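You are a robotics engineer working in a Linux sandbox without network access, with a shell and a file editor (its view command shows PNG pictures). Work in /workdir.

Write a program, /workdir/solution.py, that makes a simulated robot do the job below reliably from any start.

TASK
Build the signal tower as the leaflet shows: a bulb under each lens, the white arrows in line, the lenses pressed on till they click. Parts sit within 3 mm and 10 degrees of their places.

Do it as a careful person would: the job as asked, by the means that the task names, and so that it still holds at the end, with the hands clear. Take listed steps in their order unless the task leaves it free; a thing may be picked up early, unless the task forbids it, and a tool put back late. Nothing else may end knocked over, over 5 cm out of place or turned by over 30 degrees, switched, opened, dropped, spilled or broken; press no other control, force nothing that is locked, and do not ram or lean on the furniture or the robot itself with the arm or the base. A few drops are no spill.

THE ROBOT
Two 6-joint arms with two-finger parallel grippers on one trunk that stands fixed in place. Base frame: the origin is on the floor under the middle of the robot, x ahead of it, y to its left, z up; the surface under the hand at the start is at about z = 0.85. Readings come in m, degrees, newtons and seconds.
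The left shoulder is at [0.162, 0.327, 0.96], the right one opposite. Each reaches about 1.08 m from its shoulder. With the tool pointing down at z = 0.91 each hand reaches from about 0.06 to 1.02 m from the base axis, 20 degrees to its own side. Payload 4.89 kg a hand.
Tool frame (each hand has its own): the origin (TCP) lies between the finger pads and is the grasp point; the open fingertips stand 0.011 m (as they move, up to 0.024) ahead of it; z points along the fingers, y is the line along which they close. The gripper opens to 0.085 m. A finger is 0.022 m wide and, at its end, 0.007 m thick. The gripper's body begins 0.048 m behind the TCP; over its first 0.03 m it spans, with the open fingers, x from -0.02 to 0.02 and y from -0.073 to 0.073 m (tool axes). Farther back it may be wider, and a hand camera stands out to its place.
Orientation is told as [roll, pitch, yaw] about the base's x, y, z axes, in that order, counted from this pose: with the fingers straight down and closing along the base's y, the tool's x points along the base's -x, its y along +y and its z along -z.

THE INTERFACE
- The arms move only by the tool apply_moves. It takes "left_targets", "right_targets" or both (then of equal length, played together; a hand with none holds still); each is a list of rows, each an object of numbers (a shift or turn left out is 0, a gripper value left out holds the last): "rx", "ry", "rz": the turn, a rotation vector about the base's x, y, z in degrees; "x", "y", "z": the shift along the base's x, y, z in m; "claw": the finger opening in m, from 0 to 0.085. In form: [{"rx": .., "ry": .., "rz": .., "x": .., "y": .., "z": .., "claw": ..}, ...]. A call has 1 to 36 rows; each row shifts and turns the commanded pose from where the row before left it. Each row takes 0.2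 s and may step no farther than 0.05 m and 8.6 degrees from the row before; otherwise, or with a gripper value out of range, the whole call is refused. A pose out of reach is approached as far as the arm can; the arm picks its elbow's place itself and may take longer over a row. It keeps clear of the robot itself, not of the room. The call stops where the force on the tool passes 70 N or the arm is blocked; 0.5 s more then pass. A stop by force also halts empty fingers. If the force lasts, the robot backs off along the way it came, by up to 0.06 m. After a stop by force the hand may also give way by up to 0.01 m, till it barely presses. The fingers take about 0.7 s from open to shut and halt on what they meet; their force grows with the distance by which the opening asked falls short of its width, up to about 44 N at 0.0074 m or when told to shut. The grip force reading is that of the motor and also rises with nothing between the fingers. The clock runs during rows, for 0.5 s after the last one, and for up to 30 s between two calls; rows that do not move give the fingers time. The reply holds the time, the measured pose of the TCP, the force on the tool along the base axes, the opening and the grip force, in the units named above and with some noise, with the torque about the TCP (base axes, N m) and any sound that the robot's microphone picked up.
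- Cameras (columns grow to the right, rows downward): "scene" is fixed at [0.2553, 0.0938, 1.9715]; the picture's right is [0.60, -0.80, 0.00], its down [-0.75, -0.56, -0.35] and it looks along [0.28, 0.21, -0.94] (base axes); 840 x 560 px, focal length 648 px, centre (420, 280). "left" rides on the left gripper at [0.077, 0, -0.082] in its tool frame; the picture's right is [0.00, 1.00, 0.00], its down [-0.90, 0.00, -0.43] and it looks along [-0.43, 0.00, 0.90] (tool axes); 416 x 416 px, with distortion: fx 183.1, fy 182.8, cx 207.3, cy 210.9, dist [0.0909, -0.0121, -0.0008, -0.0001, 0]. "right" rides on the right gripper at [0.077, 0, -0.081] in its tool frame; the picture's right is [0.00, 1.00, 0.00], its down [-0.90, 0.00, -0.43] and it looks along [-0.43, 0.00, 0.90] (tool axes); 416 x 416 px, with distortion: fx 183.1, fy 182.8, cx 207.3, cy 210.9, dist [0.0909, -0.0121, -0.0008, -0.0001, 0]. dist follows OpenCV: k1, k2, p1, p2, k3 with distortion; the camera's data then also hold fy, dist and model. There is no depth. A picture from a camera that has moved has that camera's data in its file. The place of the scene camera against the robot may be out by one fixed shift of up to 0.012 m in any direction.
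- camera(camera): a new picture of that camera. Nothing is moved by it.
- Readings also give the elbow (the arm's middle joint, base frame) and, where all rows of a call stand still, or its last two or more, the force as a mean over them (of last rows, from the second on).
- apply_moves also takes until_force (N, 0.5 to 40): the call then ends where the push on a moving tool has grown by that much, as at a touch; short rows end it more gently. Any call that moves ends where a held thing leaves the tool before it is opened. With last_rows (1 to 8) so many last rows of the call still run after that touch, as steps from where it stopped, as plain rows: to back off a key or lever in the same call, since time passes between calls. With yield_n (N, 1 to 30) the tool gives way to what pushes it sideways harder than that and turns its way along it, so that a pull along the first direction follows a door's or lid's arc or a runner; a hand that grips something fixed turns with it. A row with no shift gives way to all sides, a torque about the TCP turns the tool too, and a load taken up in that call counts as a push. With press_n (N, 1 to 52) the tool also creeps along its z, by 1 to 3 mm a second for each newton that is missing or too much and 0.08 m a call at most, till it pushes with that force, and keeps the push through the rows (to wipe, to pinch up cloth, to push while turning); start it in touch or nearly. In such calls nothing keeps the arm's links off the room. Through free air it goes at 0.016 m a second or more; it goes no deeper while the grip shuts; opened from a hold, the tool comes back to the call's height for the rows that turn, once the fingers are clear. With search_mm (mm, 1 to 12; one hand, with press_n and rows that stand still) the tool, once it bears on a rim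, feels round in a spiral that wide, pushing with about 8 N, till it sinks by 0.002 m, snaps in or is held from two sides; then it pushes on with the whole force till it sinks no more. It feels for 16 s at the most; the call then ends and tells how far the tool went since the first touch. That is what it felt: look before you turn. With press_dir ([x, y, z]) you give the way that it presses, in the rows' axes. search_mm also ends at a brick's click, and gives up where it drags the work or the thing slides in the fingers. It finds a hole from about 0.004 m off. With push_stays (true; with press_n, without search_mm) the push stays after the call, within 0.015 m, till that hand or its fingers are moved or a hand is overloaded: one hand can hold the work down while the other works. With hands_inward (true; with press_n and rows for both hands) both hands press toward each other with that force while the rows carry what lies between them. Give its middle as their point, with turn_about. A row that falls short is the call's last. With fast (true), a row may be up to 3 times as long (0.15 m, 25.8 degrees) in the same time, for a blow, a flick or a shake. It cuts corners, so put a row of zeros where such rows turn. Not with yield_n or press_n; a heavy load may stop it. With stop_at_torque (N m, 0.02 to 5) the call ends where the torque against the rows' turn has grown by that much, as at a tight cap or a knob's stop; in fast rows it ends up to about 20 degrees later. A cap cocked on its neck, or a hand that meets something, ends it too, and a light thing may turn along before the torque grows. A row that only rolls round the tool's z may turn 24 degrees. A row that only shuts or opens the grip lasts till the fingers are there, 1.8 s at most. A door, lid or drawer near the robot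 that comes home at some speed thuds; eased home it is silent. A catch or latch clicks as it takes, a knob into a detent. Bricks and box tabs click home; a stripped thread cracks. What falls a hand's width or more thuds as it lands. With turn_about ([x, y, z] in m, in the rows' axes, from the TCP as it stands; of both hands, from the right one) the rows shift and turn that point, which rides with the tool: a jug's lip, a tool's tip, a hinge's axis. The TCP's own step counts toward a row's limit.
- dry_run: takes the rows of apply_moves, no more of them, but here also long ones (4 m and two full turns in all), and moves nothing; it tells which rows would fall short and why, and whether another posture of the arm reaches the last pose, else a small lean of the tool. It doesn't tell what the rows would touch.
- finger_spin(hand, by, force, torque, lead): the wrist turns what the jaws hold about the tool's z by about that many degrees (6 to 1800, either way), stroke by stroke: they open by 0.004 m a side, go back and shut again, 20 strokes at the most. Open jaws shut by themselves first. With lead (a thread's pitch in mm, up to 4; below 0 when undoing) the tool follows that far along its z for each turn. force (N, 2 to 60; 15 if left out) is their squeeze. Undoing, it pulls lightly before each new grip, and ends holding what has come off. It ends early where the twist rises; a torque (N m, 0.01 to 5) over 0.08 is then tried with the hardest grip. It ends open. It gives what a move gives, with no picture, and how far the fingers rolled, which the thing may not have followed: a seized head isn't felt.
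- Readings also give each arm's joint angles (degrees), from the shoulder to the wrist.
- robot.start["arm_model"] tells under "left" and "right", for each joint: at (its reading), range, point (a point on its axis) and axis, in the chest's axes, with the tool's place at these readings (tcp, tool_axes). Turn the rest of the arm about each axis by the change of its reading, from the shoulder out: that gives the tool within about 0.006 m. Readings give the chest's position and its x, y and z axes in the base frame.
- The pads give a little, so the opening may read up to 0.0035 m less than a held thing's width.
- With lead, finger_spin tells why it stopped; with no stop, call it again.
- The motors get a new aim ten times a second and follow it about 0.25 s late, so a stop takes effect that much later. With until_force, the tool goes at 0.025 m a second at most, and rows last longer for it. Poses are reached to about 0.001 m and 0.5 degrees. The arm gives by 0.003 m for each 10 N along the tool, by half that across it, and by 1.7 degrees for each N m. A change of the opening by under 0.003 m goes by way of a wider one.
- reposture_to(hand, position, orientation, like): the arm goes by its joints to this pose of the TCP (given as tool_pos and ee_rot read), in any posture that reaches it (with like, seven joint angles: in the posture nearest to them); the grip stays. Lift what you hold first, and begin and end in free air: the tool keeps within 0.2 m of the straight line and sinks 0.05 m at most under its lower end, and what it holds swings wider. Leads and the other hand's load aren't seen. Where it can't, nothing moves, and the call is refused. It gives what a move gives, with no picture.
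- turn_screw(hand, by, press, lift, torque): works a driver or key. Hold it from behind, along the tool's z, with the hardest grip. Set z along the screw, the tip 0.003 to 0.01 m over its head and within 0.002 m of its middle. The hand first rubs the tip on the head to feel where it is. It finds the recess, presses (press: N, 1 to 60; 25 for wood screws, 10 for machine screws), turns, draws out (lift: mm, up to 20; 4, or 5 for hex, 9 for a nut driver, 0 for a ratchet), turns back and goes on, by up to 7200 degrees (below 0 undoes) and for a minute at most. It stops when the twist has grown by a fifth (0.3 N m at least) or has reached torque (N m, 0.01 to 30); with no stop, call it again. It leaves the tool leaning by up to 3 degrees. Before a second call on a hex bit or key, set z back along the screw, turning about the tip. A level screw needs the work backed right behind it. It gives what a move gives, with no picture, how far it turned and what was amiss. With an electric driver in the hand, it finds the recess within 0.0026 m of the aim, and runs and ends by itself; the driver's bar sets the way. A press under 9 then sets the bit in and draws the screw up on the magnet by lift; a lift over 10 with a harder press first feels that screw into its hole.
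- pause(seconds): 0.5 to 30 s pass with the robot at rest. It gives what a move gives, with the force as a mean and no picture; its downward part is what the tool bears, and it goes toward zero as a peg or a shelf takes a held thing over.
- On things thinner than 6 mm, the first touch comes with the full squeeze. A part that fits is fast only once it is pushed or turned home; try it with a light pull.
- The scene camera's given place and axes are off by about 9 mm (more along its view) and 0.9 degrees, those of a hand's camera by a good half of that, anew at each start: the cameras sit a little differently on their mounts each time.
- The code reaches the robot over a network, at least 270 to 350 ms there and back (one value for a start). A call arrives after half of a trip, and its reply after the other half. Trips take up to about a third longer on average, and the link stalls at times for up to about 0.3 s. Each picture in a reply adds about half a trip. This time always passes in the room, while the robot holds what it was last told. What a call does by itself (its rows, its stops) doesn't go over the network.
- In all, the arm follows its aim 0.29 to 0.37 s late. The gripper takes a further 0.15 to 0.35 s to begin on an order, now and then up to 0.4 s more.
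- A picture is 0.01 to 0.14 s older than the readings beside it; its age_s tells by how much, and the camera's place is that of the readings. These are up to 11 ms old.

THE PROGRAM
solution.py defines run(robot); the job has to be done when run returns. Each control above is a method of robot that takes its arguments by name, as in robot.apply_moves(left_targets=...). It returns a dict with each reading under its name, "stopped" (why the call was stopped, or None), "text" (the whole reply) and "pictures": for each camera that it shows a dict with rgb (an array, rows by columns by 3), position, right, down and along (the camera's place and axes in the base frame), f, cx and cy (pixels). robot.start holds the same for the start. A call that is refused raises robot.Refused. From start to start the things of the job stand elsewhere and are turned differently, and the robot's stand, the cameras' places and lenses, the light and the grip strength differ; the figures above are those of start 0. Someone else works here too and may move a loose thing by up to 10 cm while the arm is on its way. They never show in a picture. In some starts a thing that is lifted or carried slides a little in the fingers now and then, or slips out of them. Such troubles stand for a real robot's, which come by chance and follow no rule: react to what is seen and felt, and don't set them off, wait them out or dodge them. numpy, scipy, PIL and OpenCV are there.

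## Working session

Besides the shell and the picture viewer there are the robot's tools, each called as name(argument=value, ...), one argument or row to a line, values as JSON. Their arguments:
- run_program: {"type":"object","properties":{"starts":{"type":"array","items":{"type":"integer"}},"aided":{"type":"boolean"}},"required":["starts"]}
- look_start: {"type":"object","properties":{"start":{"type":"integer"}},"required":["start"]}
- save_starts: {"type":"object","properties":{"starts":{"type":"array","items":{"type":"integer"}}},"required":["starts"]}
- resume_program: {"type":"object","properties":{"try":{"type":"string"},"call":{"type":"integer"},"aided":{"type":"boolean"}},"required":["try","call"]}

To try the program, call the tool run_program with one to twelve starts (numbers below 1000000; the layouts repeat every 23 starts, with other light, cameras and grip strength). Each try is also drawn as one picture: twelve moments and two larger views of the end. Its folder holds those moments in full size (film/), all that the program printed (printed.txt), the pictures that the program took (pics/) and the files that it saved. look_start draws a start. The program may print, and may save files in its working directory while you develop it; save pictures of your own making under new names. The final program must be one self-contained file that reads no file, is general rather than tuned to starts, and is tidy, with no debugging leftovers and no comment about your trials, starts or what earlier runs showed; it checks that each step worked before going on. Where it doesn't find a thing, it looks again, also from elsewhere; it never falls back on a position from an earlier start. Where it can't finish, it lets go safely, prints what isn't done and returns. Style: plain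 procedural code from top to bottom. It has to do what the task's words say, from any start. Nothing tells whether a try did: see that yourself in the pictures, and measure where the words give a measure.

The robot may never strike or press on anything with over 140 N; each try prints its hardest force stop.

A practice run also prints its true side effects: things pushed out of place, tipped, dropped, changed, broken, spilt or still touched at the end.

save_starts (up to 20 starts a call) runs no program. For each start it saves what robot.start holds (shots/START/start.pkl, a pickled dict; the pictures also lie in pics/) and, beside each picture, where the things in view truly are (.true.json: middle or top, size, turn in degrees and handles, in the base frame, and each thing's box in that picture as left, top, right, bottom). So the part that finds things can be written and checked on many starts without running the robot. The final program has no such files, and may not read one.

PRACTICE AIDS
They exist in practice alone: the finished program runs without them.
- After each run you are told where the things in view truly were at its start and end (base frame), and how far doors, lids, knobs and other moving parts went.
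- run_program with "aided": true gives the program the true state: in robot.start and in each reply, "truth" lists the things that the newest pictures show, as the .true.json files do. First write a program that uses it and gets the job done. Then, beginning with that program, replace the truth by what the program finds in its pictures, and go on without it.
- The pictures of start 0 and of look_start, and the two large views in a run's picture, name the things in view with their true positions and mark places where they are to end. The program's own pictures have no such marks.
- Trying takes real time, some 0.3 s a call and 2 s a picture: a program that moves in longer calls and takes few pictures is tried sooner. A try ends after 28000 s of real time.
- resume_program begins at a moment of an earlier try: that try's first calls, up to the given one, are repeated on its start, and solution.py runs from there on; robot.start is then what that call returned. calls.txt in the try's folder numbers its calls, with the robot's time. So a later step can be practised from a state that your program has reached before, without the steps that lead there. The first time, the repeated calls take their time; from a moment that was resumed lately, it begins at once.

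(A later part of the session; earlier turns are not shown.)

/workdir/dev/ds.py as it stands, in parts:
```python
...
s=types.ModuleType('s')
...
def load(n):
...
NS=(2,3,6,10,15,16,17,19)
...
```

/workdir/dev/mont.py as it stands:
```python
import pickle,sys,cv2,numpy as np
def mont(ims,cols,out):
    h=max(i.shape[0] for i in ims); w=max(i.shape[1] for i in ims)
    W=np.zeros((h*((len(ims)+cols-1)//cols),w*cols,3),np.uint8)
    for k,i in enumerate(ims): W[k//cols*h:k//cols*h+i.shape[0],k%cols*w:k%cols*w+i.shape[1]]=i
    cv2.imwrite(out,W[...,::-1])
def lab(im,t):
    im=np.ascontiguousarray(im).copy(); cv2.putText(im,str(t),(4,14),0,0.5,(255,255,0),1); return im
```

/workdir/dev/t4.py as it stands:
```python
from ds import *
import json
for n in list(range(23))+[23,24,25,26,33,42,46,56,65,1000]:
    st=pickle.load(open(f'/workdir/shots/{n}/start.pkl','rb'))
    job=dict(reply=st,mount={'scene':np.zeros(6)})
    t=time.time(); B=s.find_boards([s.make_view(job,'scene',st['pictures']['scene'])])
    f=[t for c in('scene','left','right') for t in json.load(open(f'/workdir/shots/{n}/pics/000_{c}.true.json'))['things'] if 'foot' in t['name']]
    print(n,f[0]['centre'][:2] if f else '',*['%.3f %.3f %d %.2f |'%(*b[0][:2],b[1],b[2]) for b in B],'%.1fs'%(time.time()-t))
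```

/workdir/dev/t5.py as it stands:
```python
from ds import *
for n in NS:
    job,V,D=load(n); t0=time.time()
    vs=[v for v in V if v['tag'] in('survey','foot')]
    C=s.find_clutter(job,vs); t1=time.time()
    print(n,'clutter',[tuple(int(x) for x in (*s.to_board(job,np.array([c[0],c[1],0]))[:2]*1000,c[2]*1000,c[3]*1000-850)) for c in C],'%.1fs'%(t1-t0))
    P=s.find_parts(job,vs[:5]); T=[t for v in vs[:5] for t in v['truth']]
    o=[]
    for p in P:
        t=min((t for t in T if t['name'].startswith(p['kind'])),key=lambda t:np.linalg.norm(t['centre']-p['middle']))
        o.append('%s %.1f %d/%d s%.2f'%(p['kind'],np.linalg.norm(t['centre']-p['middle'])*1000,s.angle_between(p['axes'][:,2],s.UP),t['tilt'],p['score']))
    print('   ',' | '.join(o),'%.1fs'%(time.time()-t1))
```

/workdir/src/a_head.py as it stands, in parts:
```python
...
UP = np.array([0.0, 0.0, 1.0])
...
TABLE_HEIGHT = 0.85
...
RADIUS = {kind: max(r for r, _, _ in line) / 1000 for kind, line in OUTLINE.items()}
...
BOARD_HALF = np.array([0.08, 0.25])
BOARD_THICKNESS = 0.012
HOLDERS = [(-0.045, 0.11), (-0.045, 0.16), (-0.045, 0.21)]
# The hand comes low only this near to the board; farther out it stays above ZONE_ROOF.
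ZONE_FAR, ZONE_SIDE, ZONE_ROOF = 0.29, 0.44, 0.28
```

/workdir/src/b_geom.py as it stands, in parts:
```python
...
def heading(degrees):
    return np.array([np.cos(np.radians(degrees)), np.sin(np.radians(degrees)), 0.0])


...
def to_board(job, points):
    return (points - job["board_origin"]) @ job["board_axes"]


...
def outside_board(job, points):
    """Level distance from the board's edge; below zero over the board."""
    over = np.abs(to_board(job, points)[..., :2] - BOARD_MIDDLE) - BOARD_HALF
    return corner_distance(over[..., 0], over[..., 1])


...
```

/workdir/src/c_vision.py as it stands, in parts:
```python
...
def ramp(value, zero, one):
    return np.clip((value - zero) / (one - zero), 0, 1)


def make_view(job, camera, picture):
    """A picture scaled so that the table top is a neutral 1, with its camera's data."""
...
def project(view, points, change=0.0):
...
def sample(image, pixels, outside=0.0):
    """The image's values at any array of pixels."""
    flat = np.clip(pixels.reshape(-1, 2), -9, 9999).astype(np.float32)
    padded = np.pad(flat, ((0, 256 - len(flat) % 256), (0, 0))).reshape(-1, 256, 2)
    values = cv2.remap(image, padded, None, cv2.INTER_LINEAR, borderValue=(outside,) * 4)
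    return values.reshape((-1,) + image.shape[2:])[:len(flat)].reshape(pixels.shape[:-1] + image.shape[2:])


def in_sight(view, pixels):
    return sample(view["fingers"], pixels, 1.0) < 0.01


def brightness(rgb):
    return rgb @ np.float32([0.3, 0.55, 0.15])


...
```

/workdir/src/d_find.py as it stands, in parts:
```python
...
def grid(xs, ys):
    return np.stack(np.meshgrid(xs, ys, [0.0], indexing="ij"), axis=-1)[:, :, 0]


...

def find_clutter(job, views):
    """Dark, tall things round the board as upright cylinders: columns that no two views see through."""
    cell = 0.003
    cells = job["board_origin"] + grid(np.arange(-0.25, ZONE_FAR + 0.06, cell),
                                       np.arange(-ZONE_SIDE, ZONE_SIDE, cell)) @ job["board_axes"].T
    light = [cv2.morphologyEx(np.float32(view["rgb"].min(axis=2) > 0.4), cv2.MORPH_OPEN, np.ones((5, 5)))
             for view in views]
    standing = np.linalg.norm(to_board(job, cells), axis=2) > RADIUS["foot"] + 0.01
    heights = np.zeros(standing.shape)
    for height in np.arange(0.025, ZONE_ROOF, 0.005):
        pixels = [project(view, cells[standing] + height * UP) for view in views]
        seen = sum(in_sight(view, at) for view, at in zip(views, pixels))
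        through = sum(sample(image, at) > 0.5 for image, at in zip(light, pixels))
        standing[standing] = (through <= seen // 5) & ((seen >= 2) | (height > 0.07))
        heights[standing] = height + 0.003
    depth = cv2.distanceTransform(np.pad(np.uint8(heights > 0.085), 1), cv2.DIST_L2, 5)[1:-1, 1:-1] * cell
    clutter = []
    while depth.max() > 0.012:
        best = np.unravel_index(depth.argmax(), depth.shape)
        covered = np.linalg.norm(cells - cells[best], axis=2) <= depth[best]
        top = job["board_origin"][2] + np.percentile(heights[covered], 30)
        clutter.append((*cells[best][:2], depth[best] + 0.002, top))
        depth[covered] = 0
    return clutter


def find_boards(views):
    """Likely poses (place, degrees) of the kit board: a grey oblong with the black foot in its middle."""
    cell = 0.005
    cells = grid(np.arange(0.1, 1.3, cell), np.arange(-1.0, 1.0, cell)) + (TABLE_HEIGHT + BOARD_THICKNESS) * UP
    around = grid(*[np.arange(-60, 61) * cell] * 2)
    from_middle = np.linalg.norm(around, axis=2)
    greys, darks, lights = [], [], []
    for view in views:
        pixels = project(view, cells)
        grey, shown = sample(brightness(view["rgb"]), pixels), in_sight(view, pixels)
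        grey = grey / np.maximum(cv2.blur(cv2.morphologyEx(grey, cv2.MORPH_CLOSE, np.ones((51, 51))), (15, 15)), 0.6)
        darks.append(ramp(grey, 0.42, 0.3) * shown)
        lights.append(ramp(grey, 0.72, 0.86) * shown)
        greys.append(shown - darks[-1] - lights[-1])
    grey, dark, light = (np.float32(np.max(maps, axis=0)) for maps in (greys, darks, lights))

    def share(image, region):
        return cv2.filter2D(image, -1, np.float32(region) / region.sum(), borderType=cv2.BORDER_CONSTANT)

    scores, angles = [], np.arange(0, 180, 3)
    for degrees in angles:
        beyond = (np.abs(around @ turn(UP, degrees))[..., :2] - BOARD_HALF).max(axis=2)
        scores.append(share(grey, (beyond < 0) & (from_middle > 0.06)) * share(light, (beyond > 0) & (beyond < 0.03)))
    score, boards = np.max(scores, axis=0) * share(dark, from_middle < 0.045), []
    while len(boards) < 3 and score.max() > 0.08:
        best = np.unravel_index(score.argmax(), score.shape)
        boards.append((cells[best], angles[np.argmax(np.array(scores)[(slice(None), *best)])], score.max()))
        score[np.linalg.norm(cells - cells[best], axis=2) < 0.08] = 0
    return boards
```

```bash
cd /workdir && cat > dev/build.sh <<'E'
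#!/bin/bash
# build.sh [extra dev files...]
cd /workdir; cat src/*.py "$@" > solution.py; python3 -m py_compile solution.py && wc -l solution.py
E
chmod +x dev/build.sh
cat > dev/t6.py <<'E'
from ds import *
ims=[]
for n in (0,1,2,3,5,8,13,14,16,18,25,1000):
    st=pickle.load(open(f'/workdir/shots/{n}/start.pkl','rb'))
    v=s.make_view(dict(mount={'scene':np.zeros(6)}),'scene',st['pictures']['scene'])
    cells = s.grid(np.arange(0.1, 1.3, .004), np.arange(-.7,.9,.004)) + .862 * s.UP
    g=s.sample(v['rgb'],s.project(v,cells))
    ims.append(lab(np.uint8(np.clip(g*.8,0,1)*255)[::-1,::-1],n))
mont(ims,4,'/workdir/v/a.png')
E
cd dev && python3 t6.py
```

```text
(no output)
```

View /workdir/v/a.png

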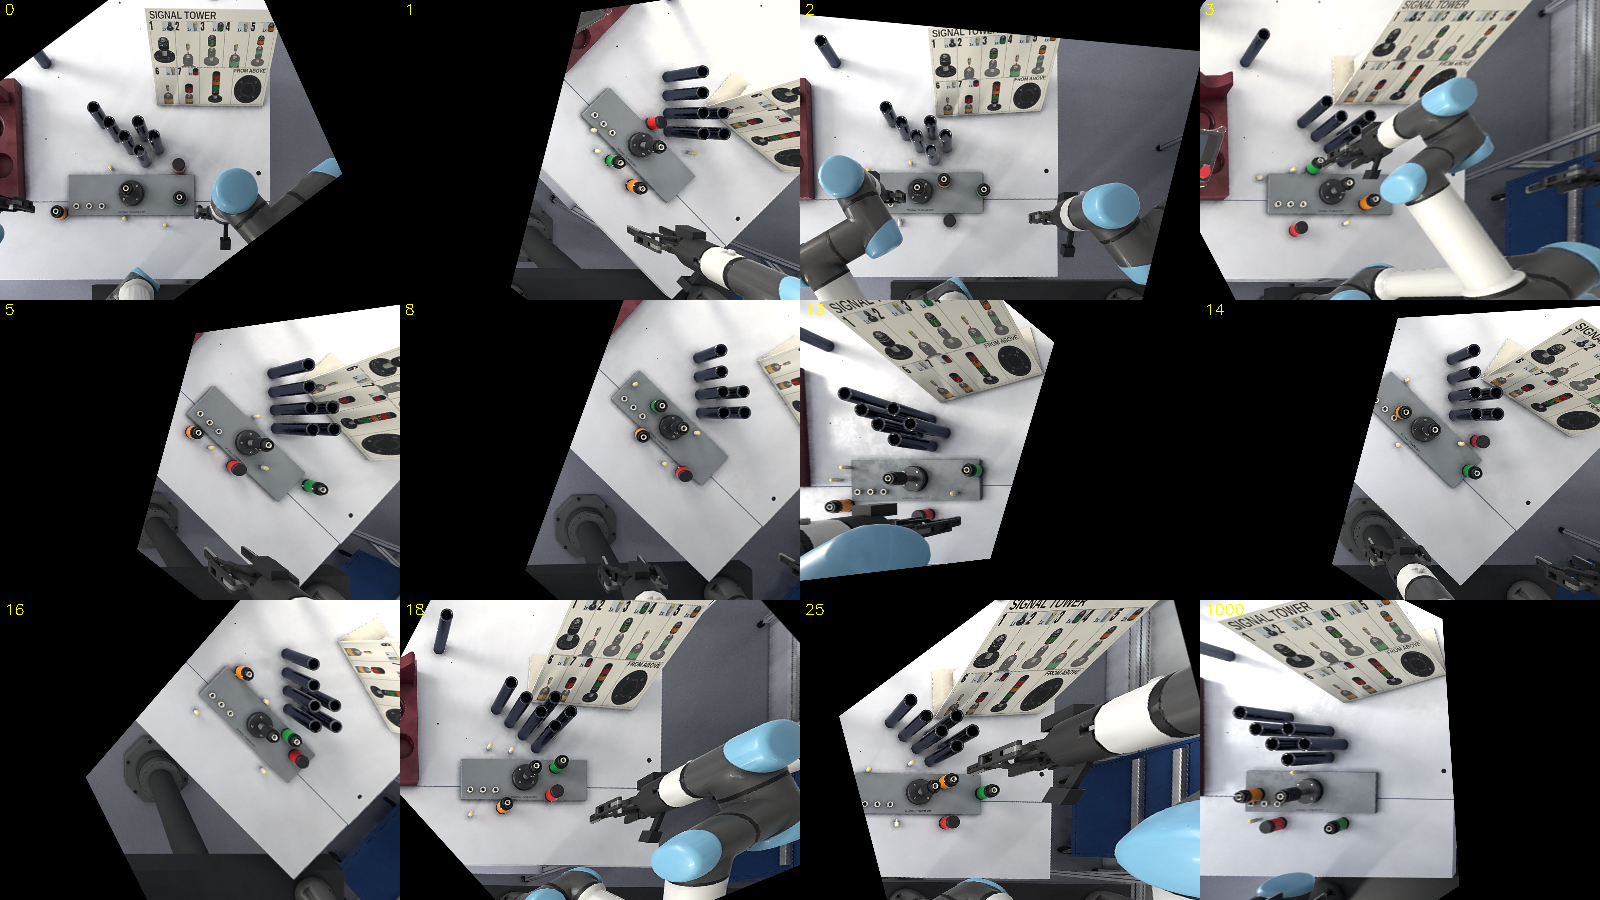

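```bash
cd /workdir && python3 - <<'E'
p='src/d_find.py'; t=open(p).read()
i=t.index('def find_boards')
t=t[:i]+'''def find_boards(views):
    """Likely poses (place, degrees) of the kit board: an oblong darker than the table, black in its middle."""
    cell = 0.005
    cells = grid(np.arange(0.1, 1.3, cell), np.arange(-1.0, 1.0, cell)) + (TABLE_HEIGHT + BOARD_THICKNESS) * UP
    around = grid(*[np.arange(-55, 56) * cell] * 2)
    greys = [cv2.GaussianBlur(brightness(view["rgb"]), (0, 0), 1) for view in views]

    def seen(shift):
        pixels = [project(view, cells + shift) for view in views]
        return np.array([np.where(in_sight(v, at), sample(g, at), np.nan) for v, g, at in zip(views, greys, pixels)])

    def count(signs, region):
        image = np.float32(np.nan_to_num(signs).max(axis=0))
        return cv2.filter2D(image, -1, np.float32(region), borderType=cv2.BORDER_CONSTANT)

    scores, angles = [], np.arange(0, 180, 3)
    for degrees in angles:
        outline = 0
        for side in (0, 1):
            outward = heading(degrees + 90 * side)
            ahead, behind = seen(0.008 * outward), seen(-0.008 * outward)
            within = np.abs(around @ np.cross(UP, outward)) < BOARD_HALF[1 - side]
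            for sign, outer, inner in ((1, ahead, behind), (-1, behind, ahead)):
                edge = within * ramp(np.abs(sign * around @ outward - BOARD_HALF[side]), cell, 0)
                outline += count(ramp(outer / (inner + 0.01), 1.1, 1.3) * ramp(inner, 0.2, 0.3), edge)
        scores.append(outline * cell / (4 * BOARD_HALF.sum()))
    flange = np.linalg.norm(around, axis=2) < 0.045
    score = np.max(scores, axis=0) * count(ramp(seen(0), 0.55, 0.4), flange / flange.sum())
    boards = []
    while len(boards) < 3 and score.max() > 0.15:
        best = np.unravel_index(score.argmax(), score.shape)
        boards.append((cells[best], angles[np.argmax(scores, axis=0)[best]], score[best]))
        score[np.linalg.norm(cells - cells[best], axis=2) < 0.1] = 0
    return boards


'''
open(p,'w').write(t)
E
cd dev && python3 t4.py
```

```text
0 [0.53, 0.37] 0.505 0.355 0 0.46 | 0.695 0.865 93 0.43 | 0.940 -0.100 0 0.37 | 2.6s
1 [0.742, -0.078] 0.710 -0.055 135 0.43 | 0.275 -0.680 156 0.39 | 0.360 0.180 135 0.33 | 2.7s
2 [0.53, 0.42] 0.735 0.910 93 0.54 | 0.280 0.730 30 0.45 | 0.530 0.395 0 0.41 | 2.9s
3 [0.53, 0.37] 0.360 -0.845 87 0.56 | 0.515 0.385 0 0.53 | 0.480 -0.845 90 0.49 | 3.1s
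4 [0.53, 0.37] 0.510 0.390 0 0.70 | 0.635 -0.520 90 0.60 | 0.535 -0.520 90 0.52 | 2.7s
5 [0.742, -0.078] 0.725 -0.075 135 0.40 | 0.440 -0.680 48 0.37 | 0.370 0.155 135 0.35 | 2.8s
6 [0.63, 0.37] 0.655 -0.715 87 0.51 | 0.665 -0.540 87 0.48 | 0.640 0.370 0 0.43 | 2.8s
7 [0.53, 0.37] 0.520 0.365 0 0.49 | 0.980 -0.370 93 0.40 | 0.845 -0.460 21 0.36 | 3.0s
8  0.785 -0.185 138 0.58 | 0.385 0.000 138 0.40 | 0.505 -0.775 48 0.39 | 2.8s
9  0.780 0.035 135 0.64 | 0.405 -0.450 45 0.35 | 0.320 -0.370 42 0.35 | 2.9s
10 [0.53, 0.42] 0.540 0.420 0 0.72 | 0.595 -0.195 90 0.41 | 0.945 -0.290 33 0.41 | 2.8s
11  0.525 0.420 0 0.54 | 0.685 0.925 90 0.31 | 0.870 0.930 90 0.30 | 2.8s
12 [0.53, 0.37] 0.840 -0.250 93 0.52 | 0.520 0.380 0 0.51 | 0.740 -0.255 93 0.47 | 2.8s
13  0.575 0.405 177 0.43 | 0.790 0.925 93 0.39 | 0.810 0.525 162 0.38 | 2.8s
14  0.765 0.000 132 0.44 | 0.365 -0.470 45 0.37 | 0.490 -0.605 45 0.35 | 2.7s
15  0.630 0.355 0 0.62 | 0.985 0.835 90 0.32 | 0.720 0.835 90 0.32 | 2.7s
16  0.795 -0.135 135 0.56 | 0.360 -0.560 45 0.40 | 0.545 0.190 135 0.40 | 2.6s
17 [0.63, 0.37] 0.600 0.370 0 0.45 | 0.320 0.695 9 0.39 | 0.305 0.795 9 0.32 | 2.7s
18  0.570 0.395 0 0.51 | 0.520 -0.885 87 0.44 | 0.790 -0.350 27 0.42 | 2.6s
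19  0.785 -0.155 138 0.41 | 0.360 -0.615 45 0.37 | 0.380 0.015 135 0.36 | 2.6s
20 [0.742, -0.148] 0.740 -0.155 132 0.45 | 0.385 -0.695 42 0.37 | 0.415 0.110 135 0.36 | 3.0s
21 [0.53, 0.37] 0.530 0.360 0 0.48 | 0.615 -0.035 33 0.34 | 0.900 -0.680 27 0.34 | 2.7s
22 [0.742, -0.007] 0.755 0.015 132 0.43 | 0.400 -0.485 45 0.32 | 0.275 0.115 138 0.30 | 2.7s
23 [0.53, 0.37] 0.545 0.355 0 0.54 | 0.325 0.455 42 0.34 | 0.325 0.590 3 0.32 | 2.8s
24 [0.742, -0.078] 0.710 -0.080 138 0.40 | 0.365 -0.610 48 0.37 | 0.185 -0.660 159 0.36 | 2.6s
25 [0.53, 0.42] 0.520 0.425 0 0.45 | 0.810 -0.160 48 0.33 | 0.945 -0.285 42 0.31 | 2.6s
26 [0.53, 0.37] 0.515 0.400 0 0.70 | 0.655 -0.335 27 0.36 | 0.415 -0.205 90 0.35 | 2.6s
33 [0.53, 0.42] 0.510 0.430 0 0.55 | 0.895 -0.370 12 0.42 | 0.895 -0.270 33 0.37 | 2.6s
42 [0.813, -0.148] 0.800 -0.155 135 0.48 | 0.485 -0.710 45 0.38 | 0.405 0.030 135 0.38 | 2.7s
46 [0.53, 0.37] 0.525 0.400 0 0.55 | 0.465 -0.745 87 0.49 | 0.350 -0.750 0 0.36 | 2.9s
56 [0.53, 0.42] 0.510 0.455 0 0.78 | 0.665 -0.465 18 0.40 | 0.615 -0.310 18 0.36 | 2.8s
65 [0.813, -0.148] 0.820 -0.135 132 0.43 | 0.420 0.050 135 0.35 | 0.340 -0.520 42 0.35 | 3.0s
1000  0.540 0.430 0 0.46 | 0.750 0.940 93 0.40 | 0.755 0.535 168 0.32 | 2.8s
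```

```bash
cd /workdir && python3 - <<'E'
p='src/d_find.py'; t=open(p).read()
t=t.replace('''                outline += count(ramp(outer / (inner + 0.01), 1.1, 1.3) * ramp(inner, 0.2, 0.3), edge)
        scores.append(outline * cell / (4 * BOARD_HALF.sum()))
    flange = np.linalg.norm(around, axis=2) < 0.045
    score = np.max(scores, axis=0) * count(ramp(seen(0), 0.55, 0.4), flange / flange.sum())
''','''                outline += count(ramp(outer / (inner + 0.01), 1.05, 1.2) * ramp(outer, 0.45, 0.6), edge)
        scores.append(outline * cell / (4 * BOARD_HALF.sum()))
    distance, grey = np.linalg.norm(around, axis=2), seen(0)
    flange, table = distance < 0.045, (distance > 0.1) & (distance < 0.25)
    score = (np.max(scores, axis=0) * np.minimum(count(ramp(grey, 0.55, 0.4), flange / flange.sum()) / 0.7, 1)
             * np.minimum(count(ramp(grey, 0.6, 0.75), table / table.sum()) / 0.4, 1)
             * np.minimum(count(ramp(np.abs(grey - 0.6), 0.25, 0.15), (distance < 0.08) & ~flange) / 350, 1))
''')
open(p,'w').write(t)
E
cd dev && python3 t4.py
```

```text
0 [0.53, 0.37] 0.515 0.370 0 0.67 | 0.505 0.175 0 0.41 | 0.665 0.285 132 0.32 | 2.6s
1 [0.742, -0.078] 0.715 -0.050 135 0.63 | 0.390 -0.595 45 0.35 | 0.385 0.205 135 0.33 | 2.6s
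2 [0.53, 0.42] 0.525 0.395 0 0.60 | 0.515 0.675 120 0.38 | 0.525 0.530 0 0.37 | 2.7s
3 [0.53, 0.37] 0.515 0.385 0 0.65 | 0.800 0.030 144 0.35 | 0.740 0.860 90 0.28 | 2.4s
4 [0.53, 0.37] 0.510 0.395 0 0.87 | 0.510 0.290 0 0.77 | 0.510 0.165 0 0.36 | 2.5s
5 [0.742, -0.078] 0.730 -0.070 135 0.52 | 0.525 -0.755 48 0.34 | 0.450 -0.685 48 0.27 | 2.5s
6 [0.63, 0.37] 0.635 0.360 0 0.57 | 1.055 -0.455 33 0.33 | 0.775 0.290 126 0.28 | 2.5s
7 [0.53, 0.37] 0.520 0.365 0 0.68 | 0.555 0.095 12 0.37 | 0.520 0.265 0 0.28 | 2.4s
8  0.785 -0.180 138 0.69 | 0.855 -0.105 135 0.29 | 0.555 -0.820 48 0.28 | 2.6s
9  0.780 0.040 135 0.81 | 0.705 -0.035 135 0.35 | 0.585 -0.630 48 0.28 | 2.5s
10 [0.53, 0.42] 0.540 0.420 0 0.85 | 0.685 0.320 132 0.30 | 0.540 0.320 0 0.22 | 2.6s
11  0.525 0.425 0 0.71 | 0.525 0.635 0 0.43 | 0.735 0.915 90 0.32 | 2.5s
12 [0.53, 0.37] 0.520 0.385 0 0.69 | 0.525 0.280 0 0.49 | 0.920 -0.250 93 0.46 | 2.6s
13  0.580 0.400 0 0.62 | 0.580 0.500 177 0.39 | 0.755 0.340 165 0.31 | 2.5s
14  0.770 0.005 135 0.54 | 0.840 0.080 132 0.34 | 0.495 -0.595 45 0.32 | 2.6s
15  0.630 0.355 0 0.78 | 0.630 0.235 0 0.27 | 0.845 0.820 93 0.26 | 2.5s
16  0.790 -0.140 135 0.73 | 0.660 -0.275 138 0.40 | 0.365 0.015 135 0.31 | 2.5s
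17 [0.63, 0.37] 0.605 0.340 0 0.60 | 0.820 0.835 93 0.35 | 0.620 0.440 171 0.34 | 2.5s
18  0.575 0.405 0 0.67 | 0.790 -0.225 87 0.33 | 0.570 0.285 0 0.31 | 2.5s
19  0.785 -0.155 138 0.55 | 0.535 -0.780 45 0.32 | 0.300 -0.070 135 0.31 | 2.5s
20 [0.742, -0.148] 0.740 -0.150 132 0.56 | 0.470 -0.775 48 0.32 | 0.850 -0.555 12 0.31 | 2.6s
21 [0.53, 0.37] 0.525 0.365 0 0.61 | 0.995 -0.320 84 0.37 | 0.575 0.140 15 0.34 | 2.6s
22 [0.742, -0.007] 0.755 0.010 135 0.58 | 0.475 -0.560 45 0.39 | 0.895 -0.380 18 0.37 | 2.6s
23 [0.53, 0.37] 0.545 0.355 0 0.70 | 0.760 0.815 99 0.34 | 0.940 -0.085 177 0.26 | 2.6s
24 [0.742, -0.078] 0.725 -0.070 135 0.49 | 0.370 -0.615 48 0.35 | 0.795 -0.220 18 0.30 | 3.3s
25 [0.53, 0.42] 0.520 0.415 0 0.61 | 0.935 -0.270 42 0.45 | 0.845 0.255 57 0.31 | 3.2s
26 [0.53, 0.37] 0.515 0.400 0 0.84 | 0.970 -0.630 24 0.34 | 0.930 -0.200 63 0.31 | 3.1s
33 [0.53, 0.42] 0.510 0.430 0 0.71 | 0.505 0.295 0 0.43 | 0.505 0.195 0 0.34 | 3.2s
42 [0.813, -0.148] 0.795 -0.160 135 0.63 | 0.325 -0.060 135 0.29 | 0.570 -0.790 45 0.29 | 3.3s
46 [0.53, 0.37] 0.525 0.400 0 0.69 | 0.515 0.200 0 0.33 | 0.810 -0.085 129 0.30 | 3.3s
56 [0.53, 0.42] 0.510 0.460 0 0.88 | 0.655 0.370 129 0.35 | 0.510 0.360 0 0.33 | 3.4s
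65 [0.813, -0.148] 0.815 -0.135 135 0.56 | 0.485 -0.665 45 0.35 | 0.340 -0.035 135 0.31 | 2.6s
1000  0.535 0.430 0 0.62 | 0.535 0.530 0 0.44 | 0.530 0.660 0 0.37 | 2.4s
```

```bash
cd /workdir && cat > dev/t6.py <<'E'
from ds import *
ims=[]
for n in (10,16,19,17):
    job,V,D=load(n)
    for v in [V[i] for i in (1,3,4,7)]:
        ims.append(lab(np.uint8(np.clip(v['rgb']*.8,0,1)*255),n))
mont(ims,4,'/workdir/v/a.png')
E
cd dev && python3 t6.py
```

```text
(no output)
```

View /workdir/v/a.png

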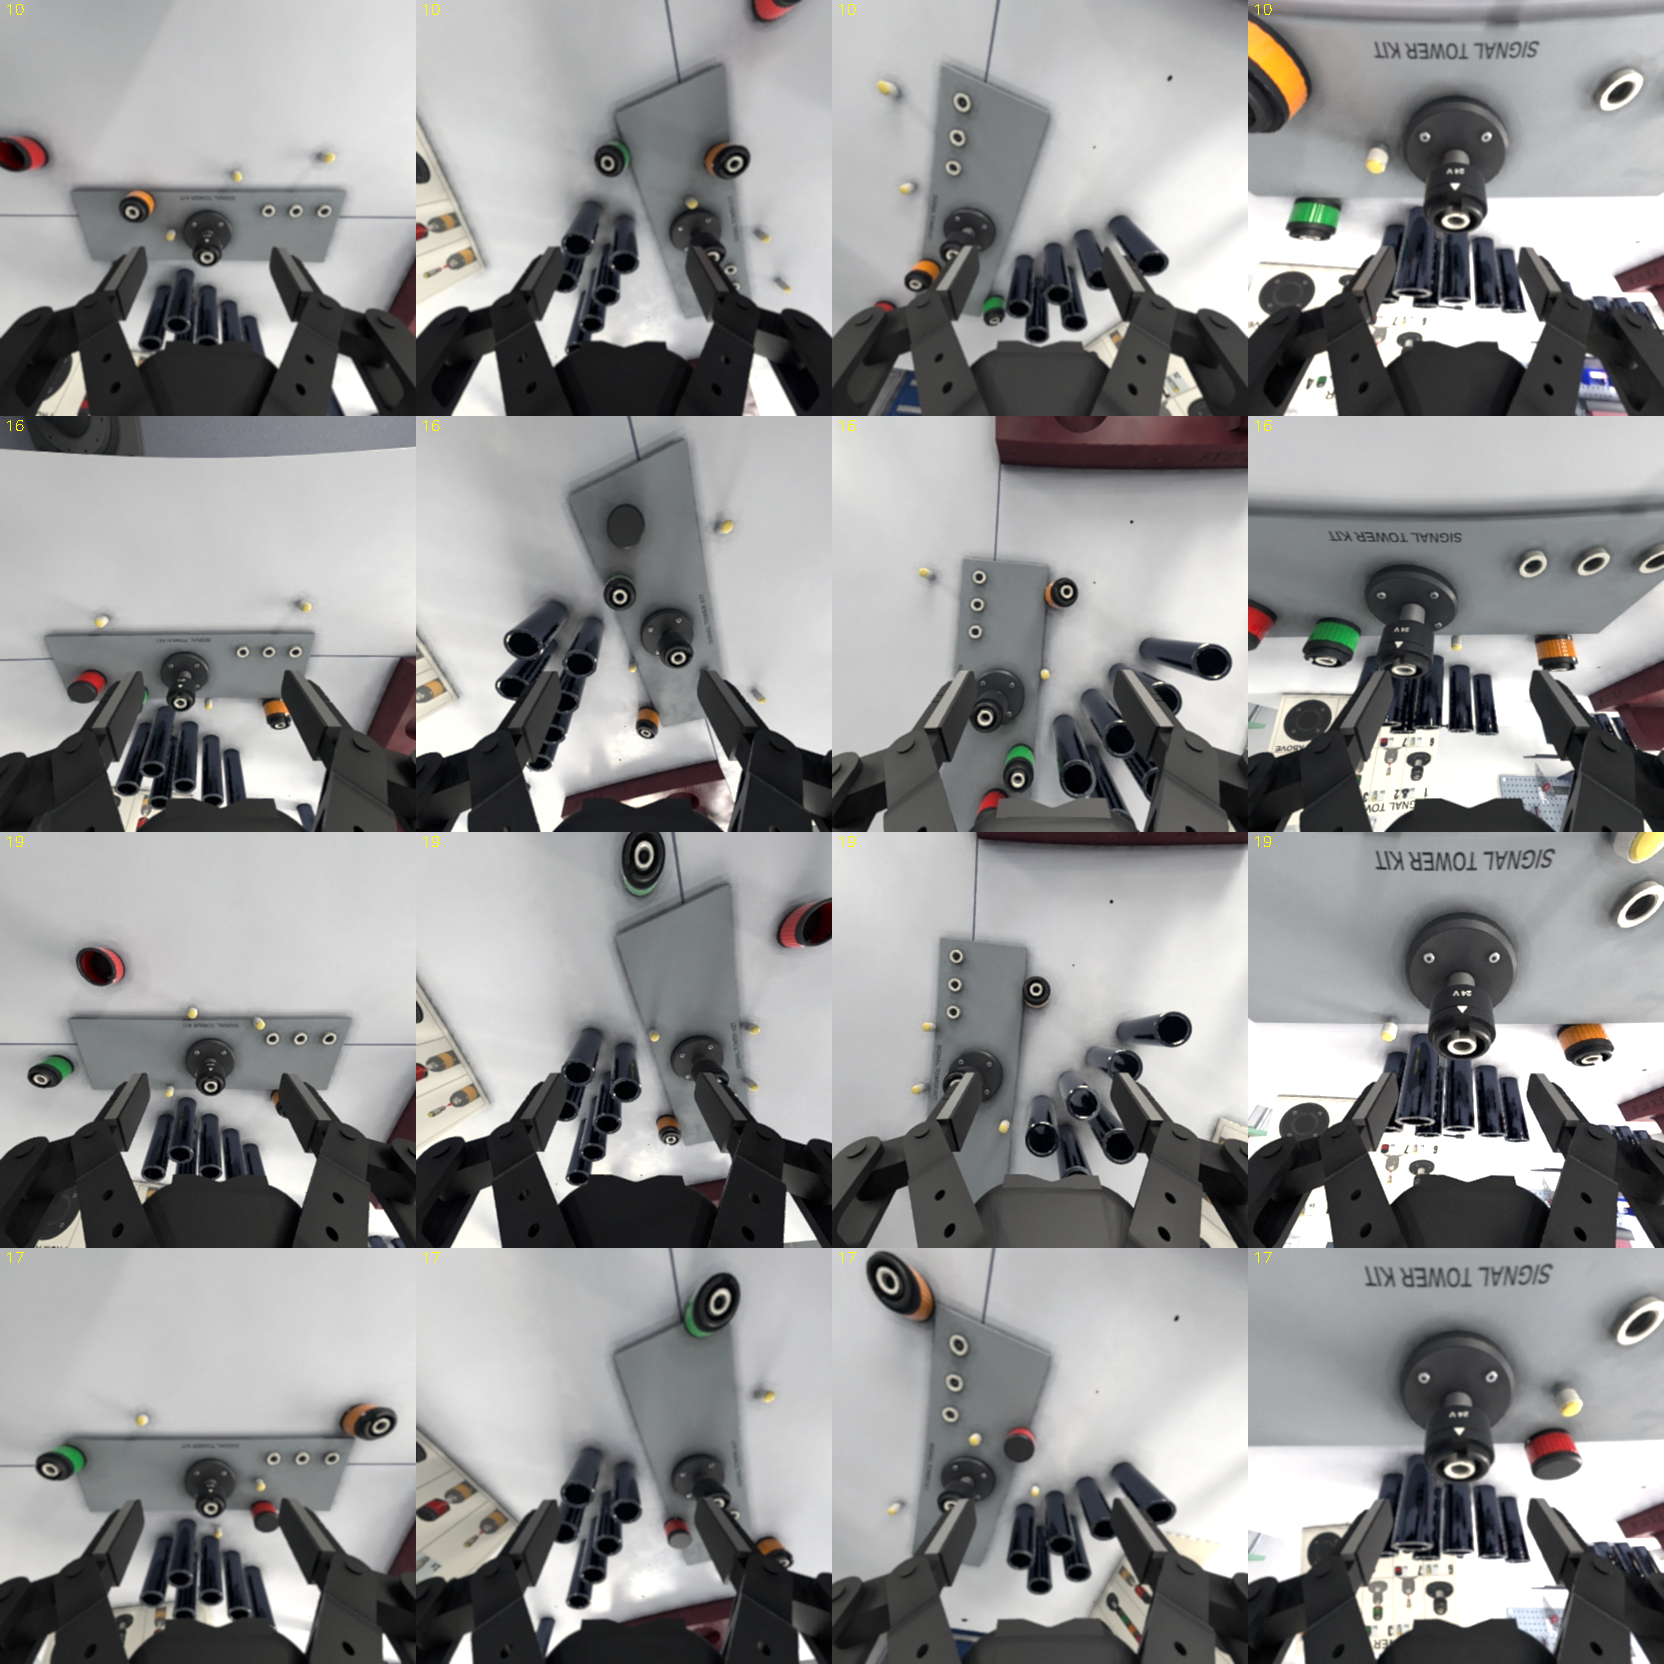

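```bash
cd /workdir && python3 - <<'E'
p='src/d_find.py'; t=open(p).read()
t=t.replace('''    light = [cv2.morphologyEx(np.float32(view["rgb"].min(axis=2) > 0.4), cv2.MORPH_OPEN, np.ones((5, 5)))
             for view in views]
    standing = np.linalg.norm(to_board(job, cells), axis=2) > RADIUS["foot"] + 0.01
''','''    light = [cv2.morphologyEx(np.float32(view["rgb"].min(axis=2) > 0.56), cv2.MORPH_OPEN, np.ones((5, 5)))
             for view in views]
    standing = outside_board(job, cells) > 0
''')
open(p,'w').write(t)
E
cd dev && sed -i 's/^    P=s.find_parts/    continue\n    P=s.find_parts/' t5.py && python3 t5.py
```

```text
2 clutter [(152, -61, 39, 123), (179, -88, 37, 113), (170, -22, 36, 118), (233, -52, 29, 118), (233, 52, 24, 118), (206, -61, 21, 93), (284, 109, 21, 118), (209, 52, 18, 108), (329, -397, 15, 103), (200, -40, 14, 98)] 0.2s
3 clutter [(179, -91, 33, 113), (143, -58, 33, 118), (167, -19, 30, 103), (230, -49, 27, 118), (230, 55, 24, 118), (281, 109, 23, 118), (191, -37, 16, 98), (206, 55, 15, 123), (248, -31, 15, 93), (257, 109, 15, 103), (206, -40, 14, 98), (251, 46, 14, 113)] 0.2s
6 clutter [(161, -82, 31, 108), (134, -61, 27, 123), (164, -13, 24, 118), (179, -106, 23, 118), (230, -49, 23, 118), (230, 52, 23, 118), (185, -22, 21, 113), (281, 106, 21, 118), (251, 52, 15, 118), (320, -400, 14, 108)] 0.2s
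10 clutter [(155, -76, 30, 108), (131, -58, 26, 123), (176, -100, 25, 118), (167, -13, 24, 118), (227, 52, 21, 118), (230, -49, 21, 118), (281, 106, 21, 118), (188, -22, 18, 113), (248, 52, 15, 118), (248, -61, 14, 117)] 0.2s
15 clutter [(170, -22, 34, 113), (146, -61, 33, 118), (170, -85, 31, 108), (233, -52, 23, 118), (230, 52, 23, 118), (284, 112, 19, 118), (185, -112, 16, 123), (197, -4, 16, 123), (254, -61, 14, 118)] 0.2s
16 clutter [(155, -76, 29, 118), (134, -58, 27, 123), (164, -7, 25, 118), (173, -97, 25, 123), (284, 109, 23, 118), (305, 106, 23, 108), (269, 421, 21, 153), (185, 4, 20, 118), (290, 424, 20, 133), (203, -1, 15, 113), (206, 46, 14, 98), (191, -112, 14, 118)] 0.2s
17 clutter [(155, -67, 34, 118), (167, -7, 27, 118), (176, -94, 25, 123), (128, -49, 25, 123), (230, -46, 25, 118), (185, -31, 23, 103), (227, 55, 23, 118), (281, 109, 21, 118), (248, 55, 18, 113), (248, -61, 15, 113), (194, -4, 14, 118), (200, -100, 14, 117), (203, -43, 14, 98), (206, 55, 14, 113)] 0.2s
19 clutter [(152, -64, 37, 108), (173, -10, 31, 118), (272, -46, 27, 103), (233, -49, 24, 118), (179, -100, 23, 118), (281, 109, 21, 118), (227, 52, 20, 118), (299, -46, 16, 98), (260, 103, 14, 103), (179, -40, 14, 98), (245, 55, 14, 118)] 0.2s
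```

```bash
cd /workdir && cat > dev/t6.py <<'E'
from ds import *
ims=[]
for n in NS:
    job,V,D=load(n)
    vs=[v for v in V if v['tag'] in('survey','foot')]
    cell=.002
    cells = job["board_origin"] + s.grid(np.arange(0, .36, cell), np.arange(-.3, .3, cell)) @ job["board_axes"].T
    tot=0;cnt=0
    for v in vs:
        L=np.float32(s.ramp(cv2.morphologyEx(v['rgb'].min(2),cv2.MORPH_OPEN,np.ones((3,3))),.35,.6))
        for h in np.arange(.03,.1,.01):
            px=s.project(v,cells+h*s.UP); m=s.in_sight(v,px); tot=tot+s.sample(L,px)*m; cnt=cnt+m
    g=np.sqrt(tot/(cnt+.01))
    im=cv2.applyColorMap(np.uint8(g*255),cv2.COLORMAP_TURBO)[...,::-1].copy()
    for x,y in [(130,-53),(182,-106),(180,0),(232,-51),(229,54),(283,108)]: cv2.circle(im,(int((y+300)/2),int(x/2)),12,(255,255,255),1)
    ims.append(lab(im,n))
mont(ims,4,'/workdir/v/a.png')
E
cd dev && python3 t6.py
```

```text
(no output)
```

View /workdir/v/a.png

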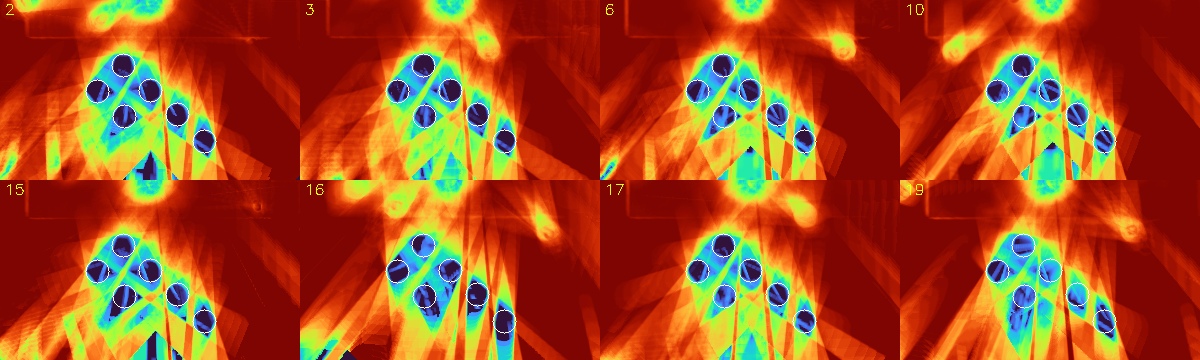

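```bash
cd /workdir && python3 - <<'E'
p='src/d_find.py'; t=open(p).read()
i=t.index('def find_clutter'); j=t.index('def find_boards')
t=t[:i]+'''def find_clutter(job, views):
    """Dark, tall things round the board as upright cylinders (x, y, radius, top): what no view sees through."""
    cell = 0.002
    cells = job["board_origin"] + grid(np.arange(-0.25, ZONE_FAR + 0.06, cell),
                                       np.arange(-ZONE_SIDE, ZONE_SIDE, cell)) @ job["board_axes"].T
    light = [ramp(cv2.morphologyEx(view["rgb"].min(axis=2), cv2.MORPH_OPEN, np.ones((3, 3))), 0.35, 0.6)
             for view in views]

    def see_through(places, heights):
        through, seen = 0.1, 0.1
        for (view, image), height in itertools.product(zip(views, light), heights):
            pixels = project(view, places + height * UP)
            shown = in_sight(view, pixels)
            through, seen = through + sample(image, pixels) * shown, seen + shown
        return np.sqrt(through / seen)

    clear = np.float32(np.minimum(see_through(cells, np.arange(0.035, 0.1, 0.015)), 0.75))
    distance = np.linalg.norm(grid(*[np.arange(-24, 25) * cell] * 2), axis=2)
    radii, scores = np.arange(0.016, 0.036, 0.002), []
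    for radius in radii:
        disc, ring = np.float32(distance < radius), np.float32(np.abs(distance - radius - 0.003) < 0.003)
        inner, outer = (cv2.filter2D(clear, -1, region / region.sum()) for region in (disc, ring))
        scores.append((outer - inner) * np.sqrt(radius / 0.024) * (inner < 0.36) * (outside_board(job, cells) > 0))
    score, clutter = np.max(scores, axis=0), []
    while score.max() > 0.08:
        best = np.unravel_index(score.argmax(), score.shape)
        radius, apart = radii[np.argmax(scores, axis=0)[best]], np.linalg.norm(cells - cells[best], axis=2)
        disc, top = cells[apart < radius], 0.1
        while top < ZONE_ROOF and see_through(disc, [top]).mean() < clear[apart < radius].mean() + 0.2:
            top += 0.004
        clutter.append((*cells[best][:2], radius + 0.001, job["board_origin"][2] + top))
        score[apart < radius + 0.022] = 0
    return clutter


'''+t[j:]
open(p,'w').write(t)
E
cd dev && python3 t5.py
```

```text
2 clutter [(348, 0, 35, 100), (282, 108, 25, 120), (228, 54, 25, 120), (186, -99, 35, 116), (180, -9, 35, 124), (132, -65, 35, 124), (336, -397, 35, 100), (26, 438, 35, 100), (138, 398, 23, 100), (232, -49, 29, 120), (310, 438, 35, 100), (-29, 414, 35, 156), (276, -77, 25, 100)] 0.7s
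3 clutter [(282, 110, 25, 120), (228, 56, 25, 120), (184, -97, 35, 116), (180, -7, 35, 120), (132, -63, 35, 124), (232, -47, 29, 116), (162, 408, 29, 100), (46, 438, 35, 100), (348, -335, 25, 100), (320, 438, 27, 100), (348, 8, 29, 100), (-31, 416, 35, 168), (348, -43, 25, 100), (116, 388, 25, 100)] 0.7s
6 clutter [(228, 52, 25, 116), (272, 108, 33, 116), (184, -9, 35, 120), (182, -97, 35, 112), (134, -67, 35, 120), (300, -385, 35, 104), (106, 400, 33, 100), (320, 2, 27, 100), (288, 400, 29, 100), (38, 438, 35, 100), (236, -53, 33, 112), (322, 438, 25, 100), (-29, 416, 35, 168), (54, 384, 17, 100)] 0.6s
10 clutter [(348, -379, 35, 100), (282, 108, 25, 116), (228, 54, 25, 116), (184, -99, 33, 104), (134, -65, 35, 120), (186, -9, 35, 116), (316, 2, 29, 100), (284, 396, 25, 100), (44, 436, 35, 100), (232, -53, 27, 116), (122, 402, 23, 100), (314, 438, 33, 100), (-29, 416, 35, 164)] 0.6s
15 clutter [(278, 106, 29, 120), (340, 2, 35, 100), (228, 56, 27, 120), (186, -97, 35, 116), (136, -65, 35, 124), (186, -9, 35, 120), (114, 404, 29, 100), (288, 398, 29, 100), (16, 436, 35, 100), (236, -49, 29, 120), (-29, 404, 35, 164), (322, 438, 29, 100), (266, -89, 35, 104), (64, 392, 17, 100), (266, -7, 23, 100)] 0.6s
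16 clutter [(230, 52, 29, 116), (292, 108, 35, 112), (178, -95, 35, 120), (176, -5, 35, 116), (348, -305, 33, 108), (128, -55, 29, 128), (242, -45, 35, 104), (6, 408, 35, 100), (348, -249, 23, 116), (300, 422, 35, 100), (246, 402, 35, 116), (100, 410, 35, 160), (280, 46, 19, 100), (348, 110, 21, 108)] 0.7s
17 clutter [(282, 110, 25, 116), (228, 56, 25, 116), (184, -97, 33, 116), (132, -63, 35, 120), (184, -7, 35, 116), (312, 438, 35, 100), (230, -49, 25, 120), (32, 436, 35, 104), (338, 4, 35, 100), (150, 402, 21, 100), (-29, 418, 35, 164)] 0.6s
19 clutter [(182, -103, 27, 116), (284, 110, 25, 116), (134, -65, 35, 124), (240, 54, 25, 116), (348, -347, 29, 108), (184, -9, 35, 120), (286, -65, 35, 100), (132, 400, 25, 100), (230, -51, 25, 120), (314, 412, 23, 100), (256, -7, 21, 100), (84, 438, 25, 100), (-37, 416, 35, 164), (180, 404, 17, 100), (224, 406, 17, 100), (16, 400, 35, 160), (262, 406, 17, 100), (86, 392, 23, 100)] 0.7s
```

```bash
cd /workdir && python3 - <<'E'
p='src/d_find.py'; t=open(p).read()
i=t.index('    clear = np.float32(np.minimum(see_through'); j=t.index('def find_boards')
t=t[:i]+'''    clear = np.float32(np.minimum(see_through(cells, np.arange(0.035, 0.1, 0.015)), 0.7))
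    distance = np.linalg.norm(grid(*[np.arange(-16, 17) * cell] * 2), axis=2)
    disc, ring = np.float32(distance < TUBE_RADIUS), np.float32(np.abs(distance - TUBE_RADIUS - 0.003) < 0.003)
    inner, outer = (cv2.filter2D(clear, -1, region / region.sum()) for region in (disc, ring))
    score = (outer - inner) / (inner + 0.3) * (inner < 0.42) * (outside_board(job, cells) > 0)
    clutter = []
    while score.max() > 0.13:
        best = np.unravel_index(score.argmax(), score.shape)
        apart, top = np.linalg.norm(cells - cells[best], axis=2), 0.1
        inside = apart < TUBE_RADIUS
        while top < ZONE_ROOF and see_through(cells[inside], [top]).mean() < inner[best] + 0.25:
            top += 0.004
        clutter.append((*cells[best][:2], TUBE_RADIUS + 0.001, job["board_origin"][2] + top + 0.003))
        score[apart < 2 * TUBE_RADIUS] = 0
    return clutter


'''+t[j:]
t=t.replace("ZONE_FAR + 0.06, cell","ZONE_FAR + 0.02, cell")
open(p,'w').write(t)
p='src/a_head.py'; t=open(p).read()
t=t.replace("# The hand comes low","TUBE_RADIUS = 0.024\n# The hand comes low")
open(p,'w').write(t)
E
cd dev && python3 t5.py
```

```text
2 clutter [(228, 54, 25, 123), (282, 108, 25, 123), (180, -105, 25, 123), (130, -55, 25, 127), (232, -51, 25, 123), (182, -1, 25, 127), (32, 438, 25, 103), (136, 398, 25, 103), (308, -379, 25, 103), (-31, 414, 25, 162), (306, 414, 25, 103), (276, -77, 25, 103)] 0.5s
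3 clutter [(228, 56, 25, 123), (280, 110, 25, 123), (180, -103, 25, 123), (130, -51, 25, 127), (230, -49, 25, 123), (180, 0, 25, 123), (56, 438, 25, 103), (162, 406, 25, 103), (-33, 420, 25, 166), (18, 408, 25, 135), (116, 388, 25, 103)] 0.5s
6 clutter [(228, 54, 25, 119), (180, -105, 25, 123), (278, 106, 25, 123), (130, -55, 25, 127), (180, -1, 25, 123), (230, -51, 25, 123), (290, -383, 25, 107), (284, 398, 25, 103), (50, 438, 25, 103), (112, 402, 25, 103), (-31, 416, 25, 170), (66, 384, 25, 103)] 0.4s
10 clutter [(180, -105, 25, 123), (228, 54, 25, 119), (130, -55, 25, 123), (280, 106, 25, 119), (232, -53, 25, 123), (180, -1, 25, 123), (308, 410, 25, 103), (308, 4, 25, 103), (54, 438, 25, 103), (120, 402, 25, 103), (-31, 418, 25, 170), (16, 408, 25, 111)] 0.4s
15 clutter [(230, 54, 25, 123), (280, 106, 25, 123), (182, -105, 25, 123), (132, -53, 25, 127), (232, -49, 25, 123), (184, 0, 25, 127), (24, 438, 25, 103), (286, 394, 25, 103), (116, 404, 25, 103), (270, -79, 25, 111), (-33, 412, 25, 170), (268, -5, 25, 103), (70, 390, 25, 103)] 0.4s
16 clutter [(230, 54, 25, 119), (284, 108, 25, 119), (180, -103, 25, 123), (180, 0, 25, 123), (128, -55, 25, 131), (232, -49, 25, 119), (2, 402, 25, 103), (278, -33, 25, 103), (236, 408, 25, 154), (100, 408, 25, 191), (278, 46, 25, 111), (286, 438, 25, 139), (52, 402, 25, 103)] 0.4s
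17 clutter [(228, 56, 25, 119), (280, 110, 25, 119), (180, -101, 25, 123), (130, -51, 25, 127), (182, 2, 25, 123), (230, -49, 25, 123), (42, 438, 25, 107), (146, 402, 25, 103), (-31, 420, 25, 162), (308, 414, 25, 103)] 0.4s
19 clutter [(182, -103, 25, 123), (282, 108, 25, 119), (240, 54, 25, 123), (130, -53, 25, 127), (230, -51, 25, 123), (186, 0, 25, 123), (82, 438, 25, 139), (130, 402, 25, 103), (298, 406, 25, 103), (-39, 416, 25, 162), (260, -5, 25, 103), (188, 402, 25, 103), (308, -73, 25, 103), (236, 404, 25, 103), (6, 402, 25, 158), (54, 398, 25, 103)] 0.4s
```

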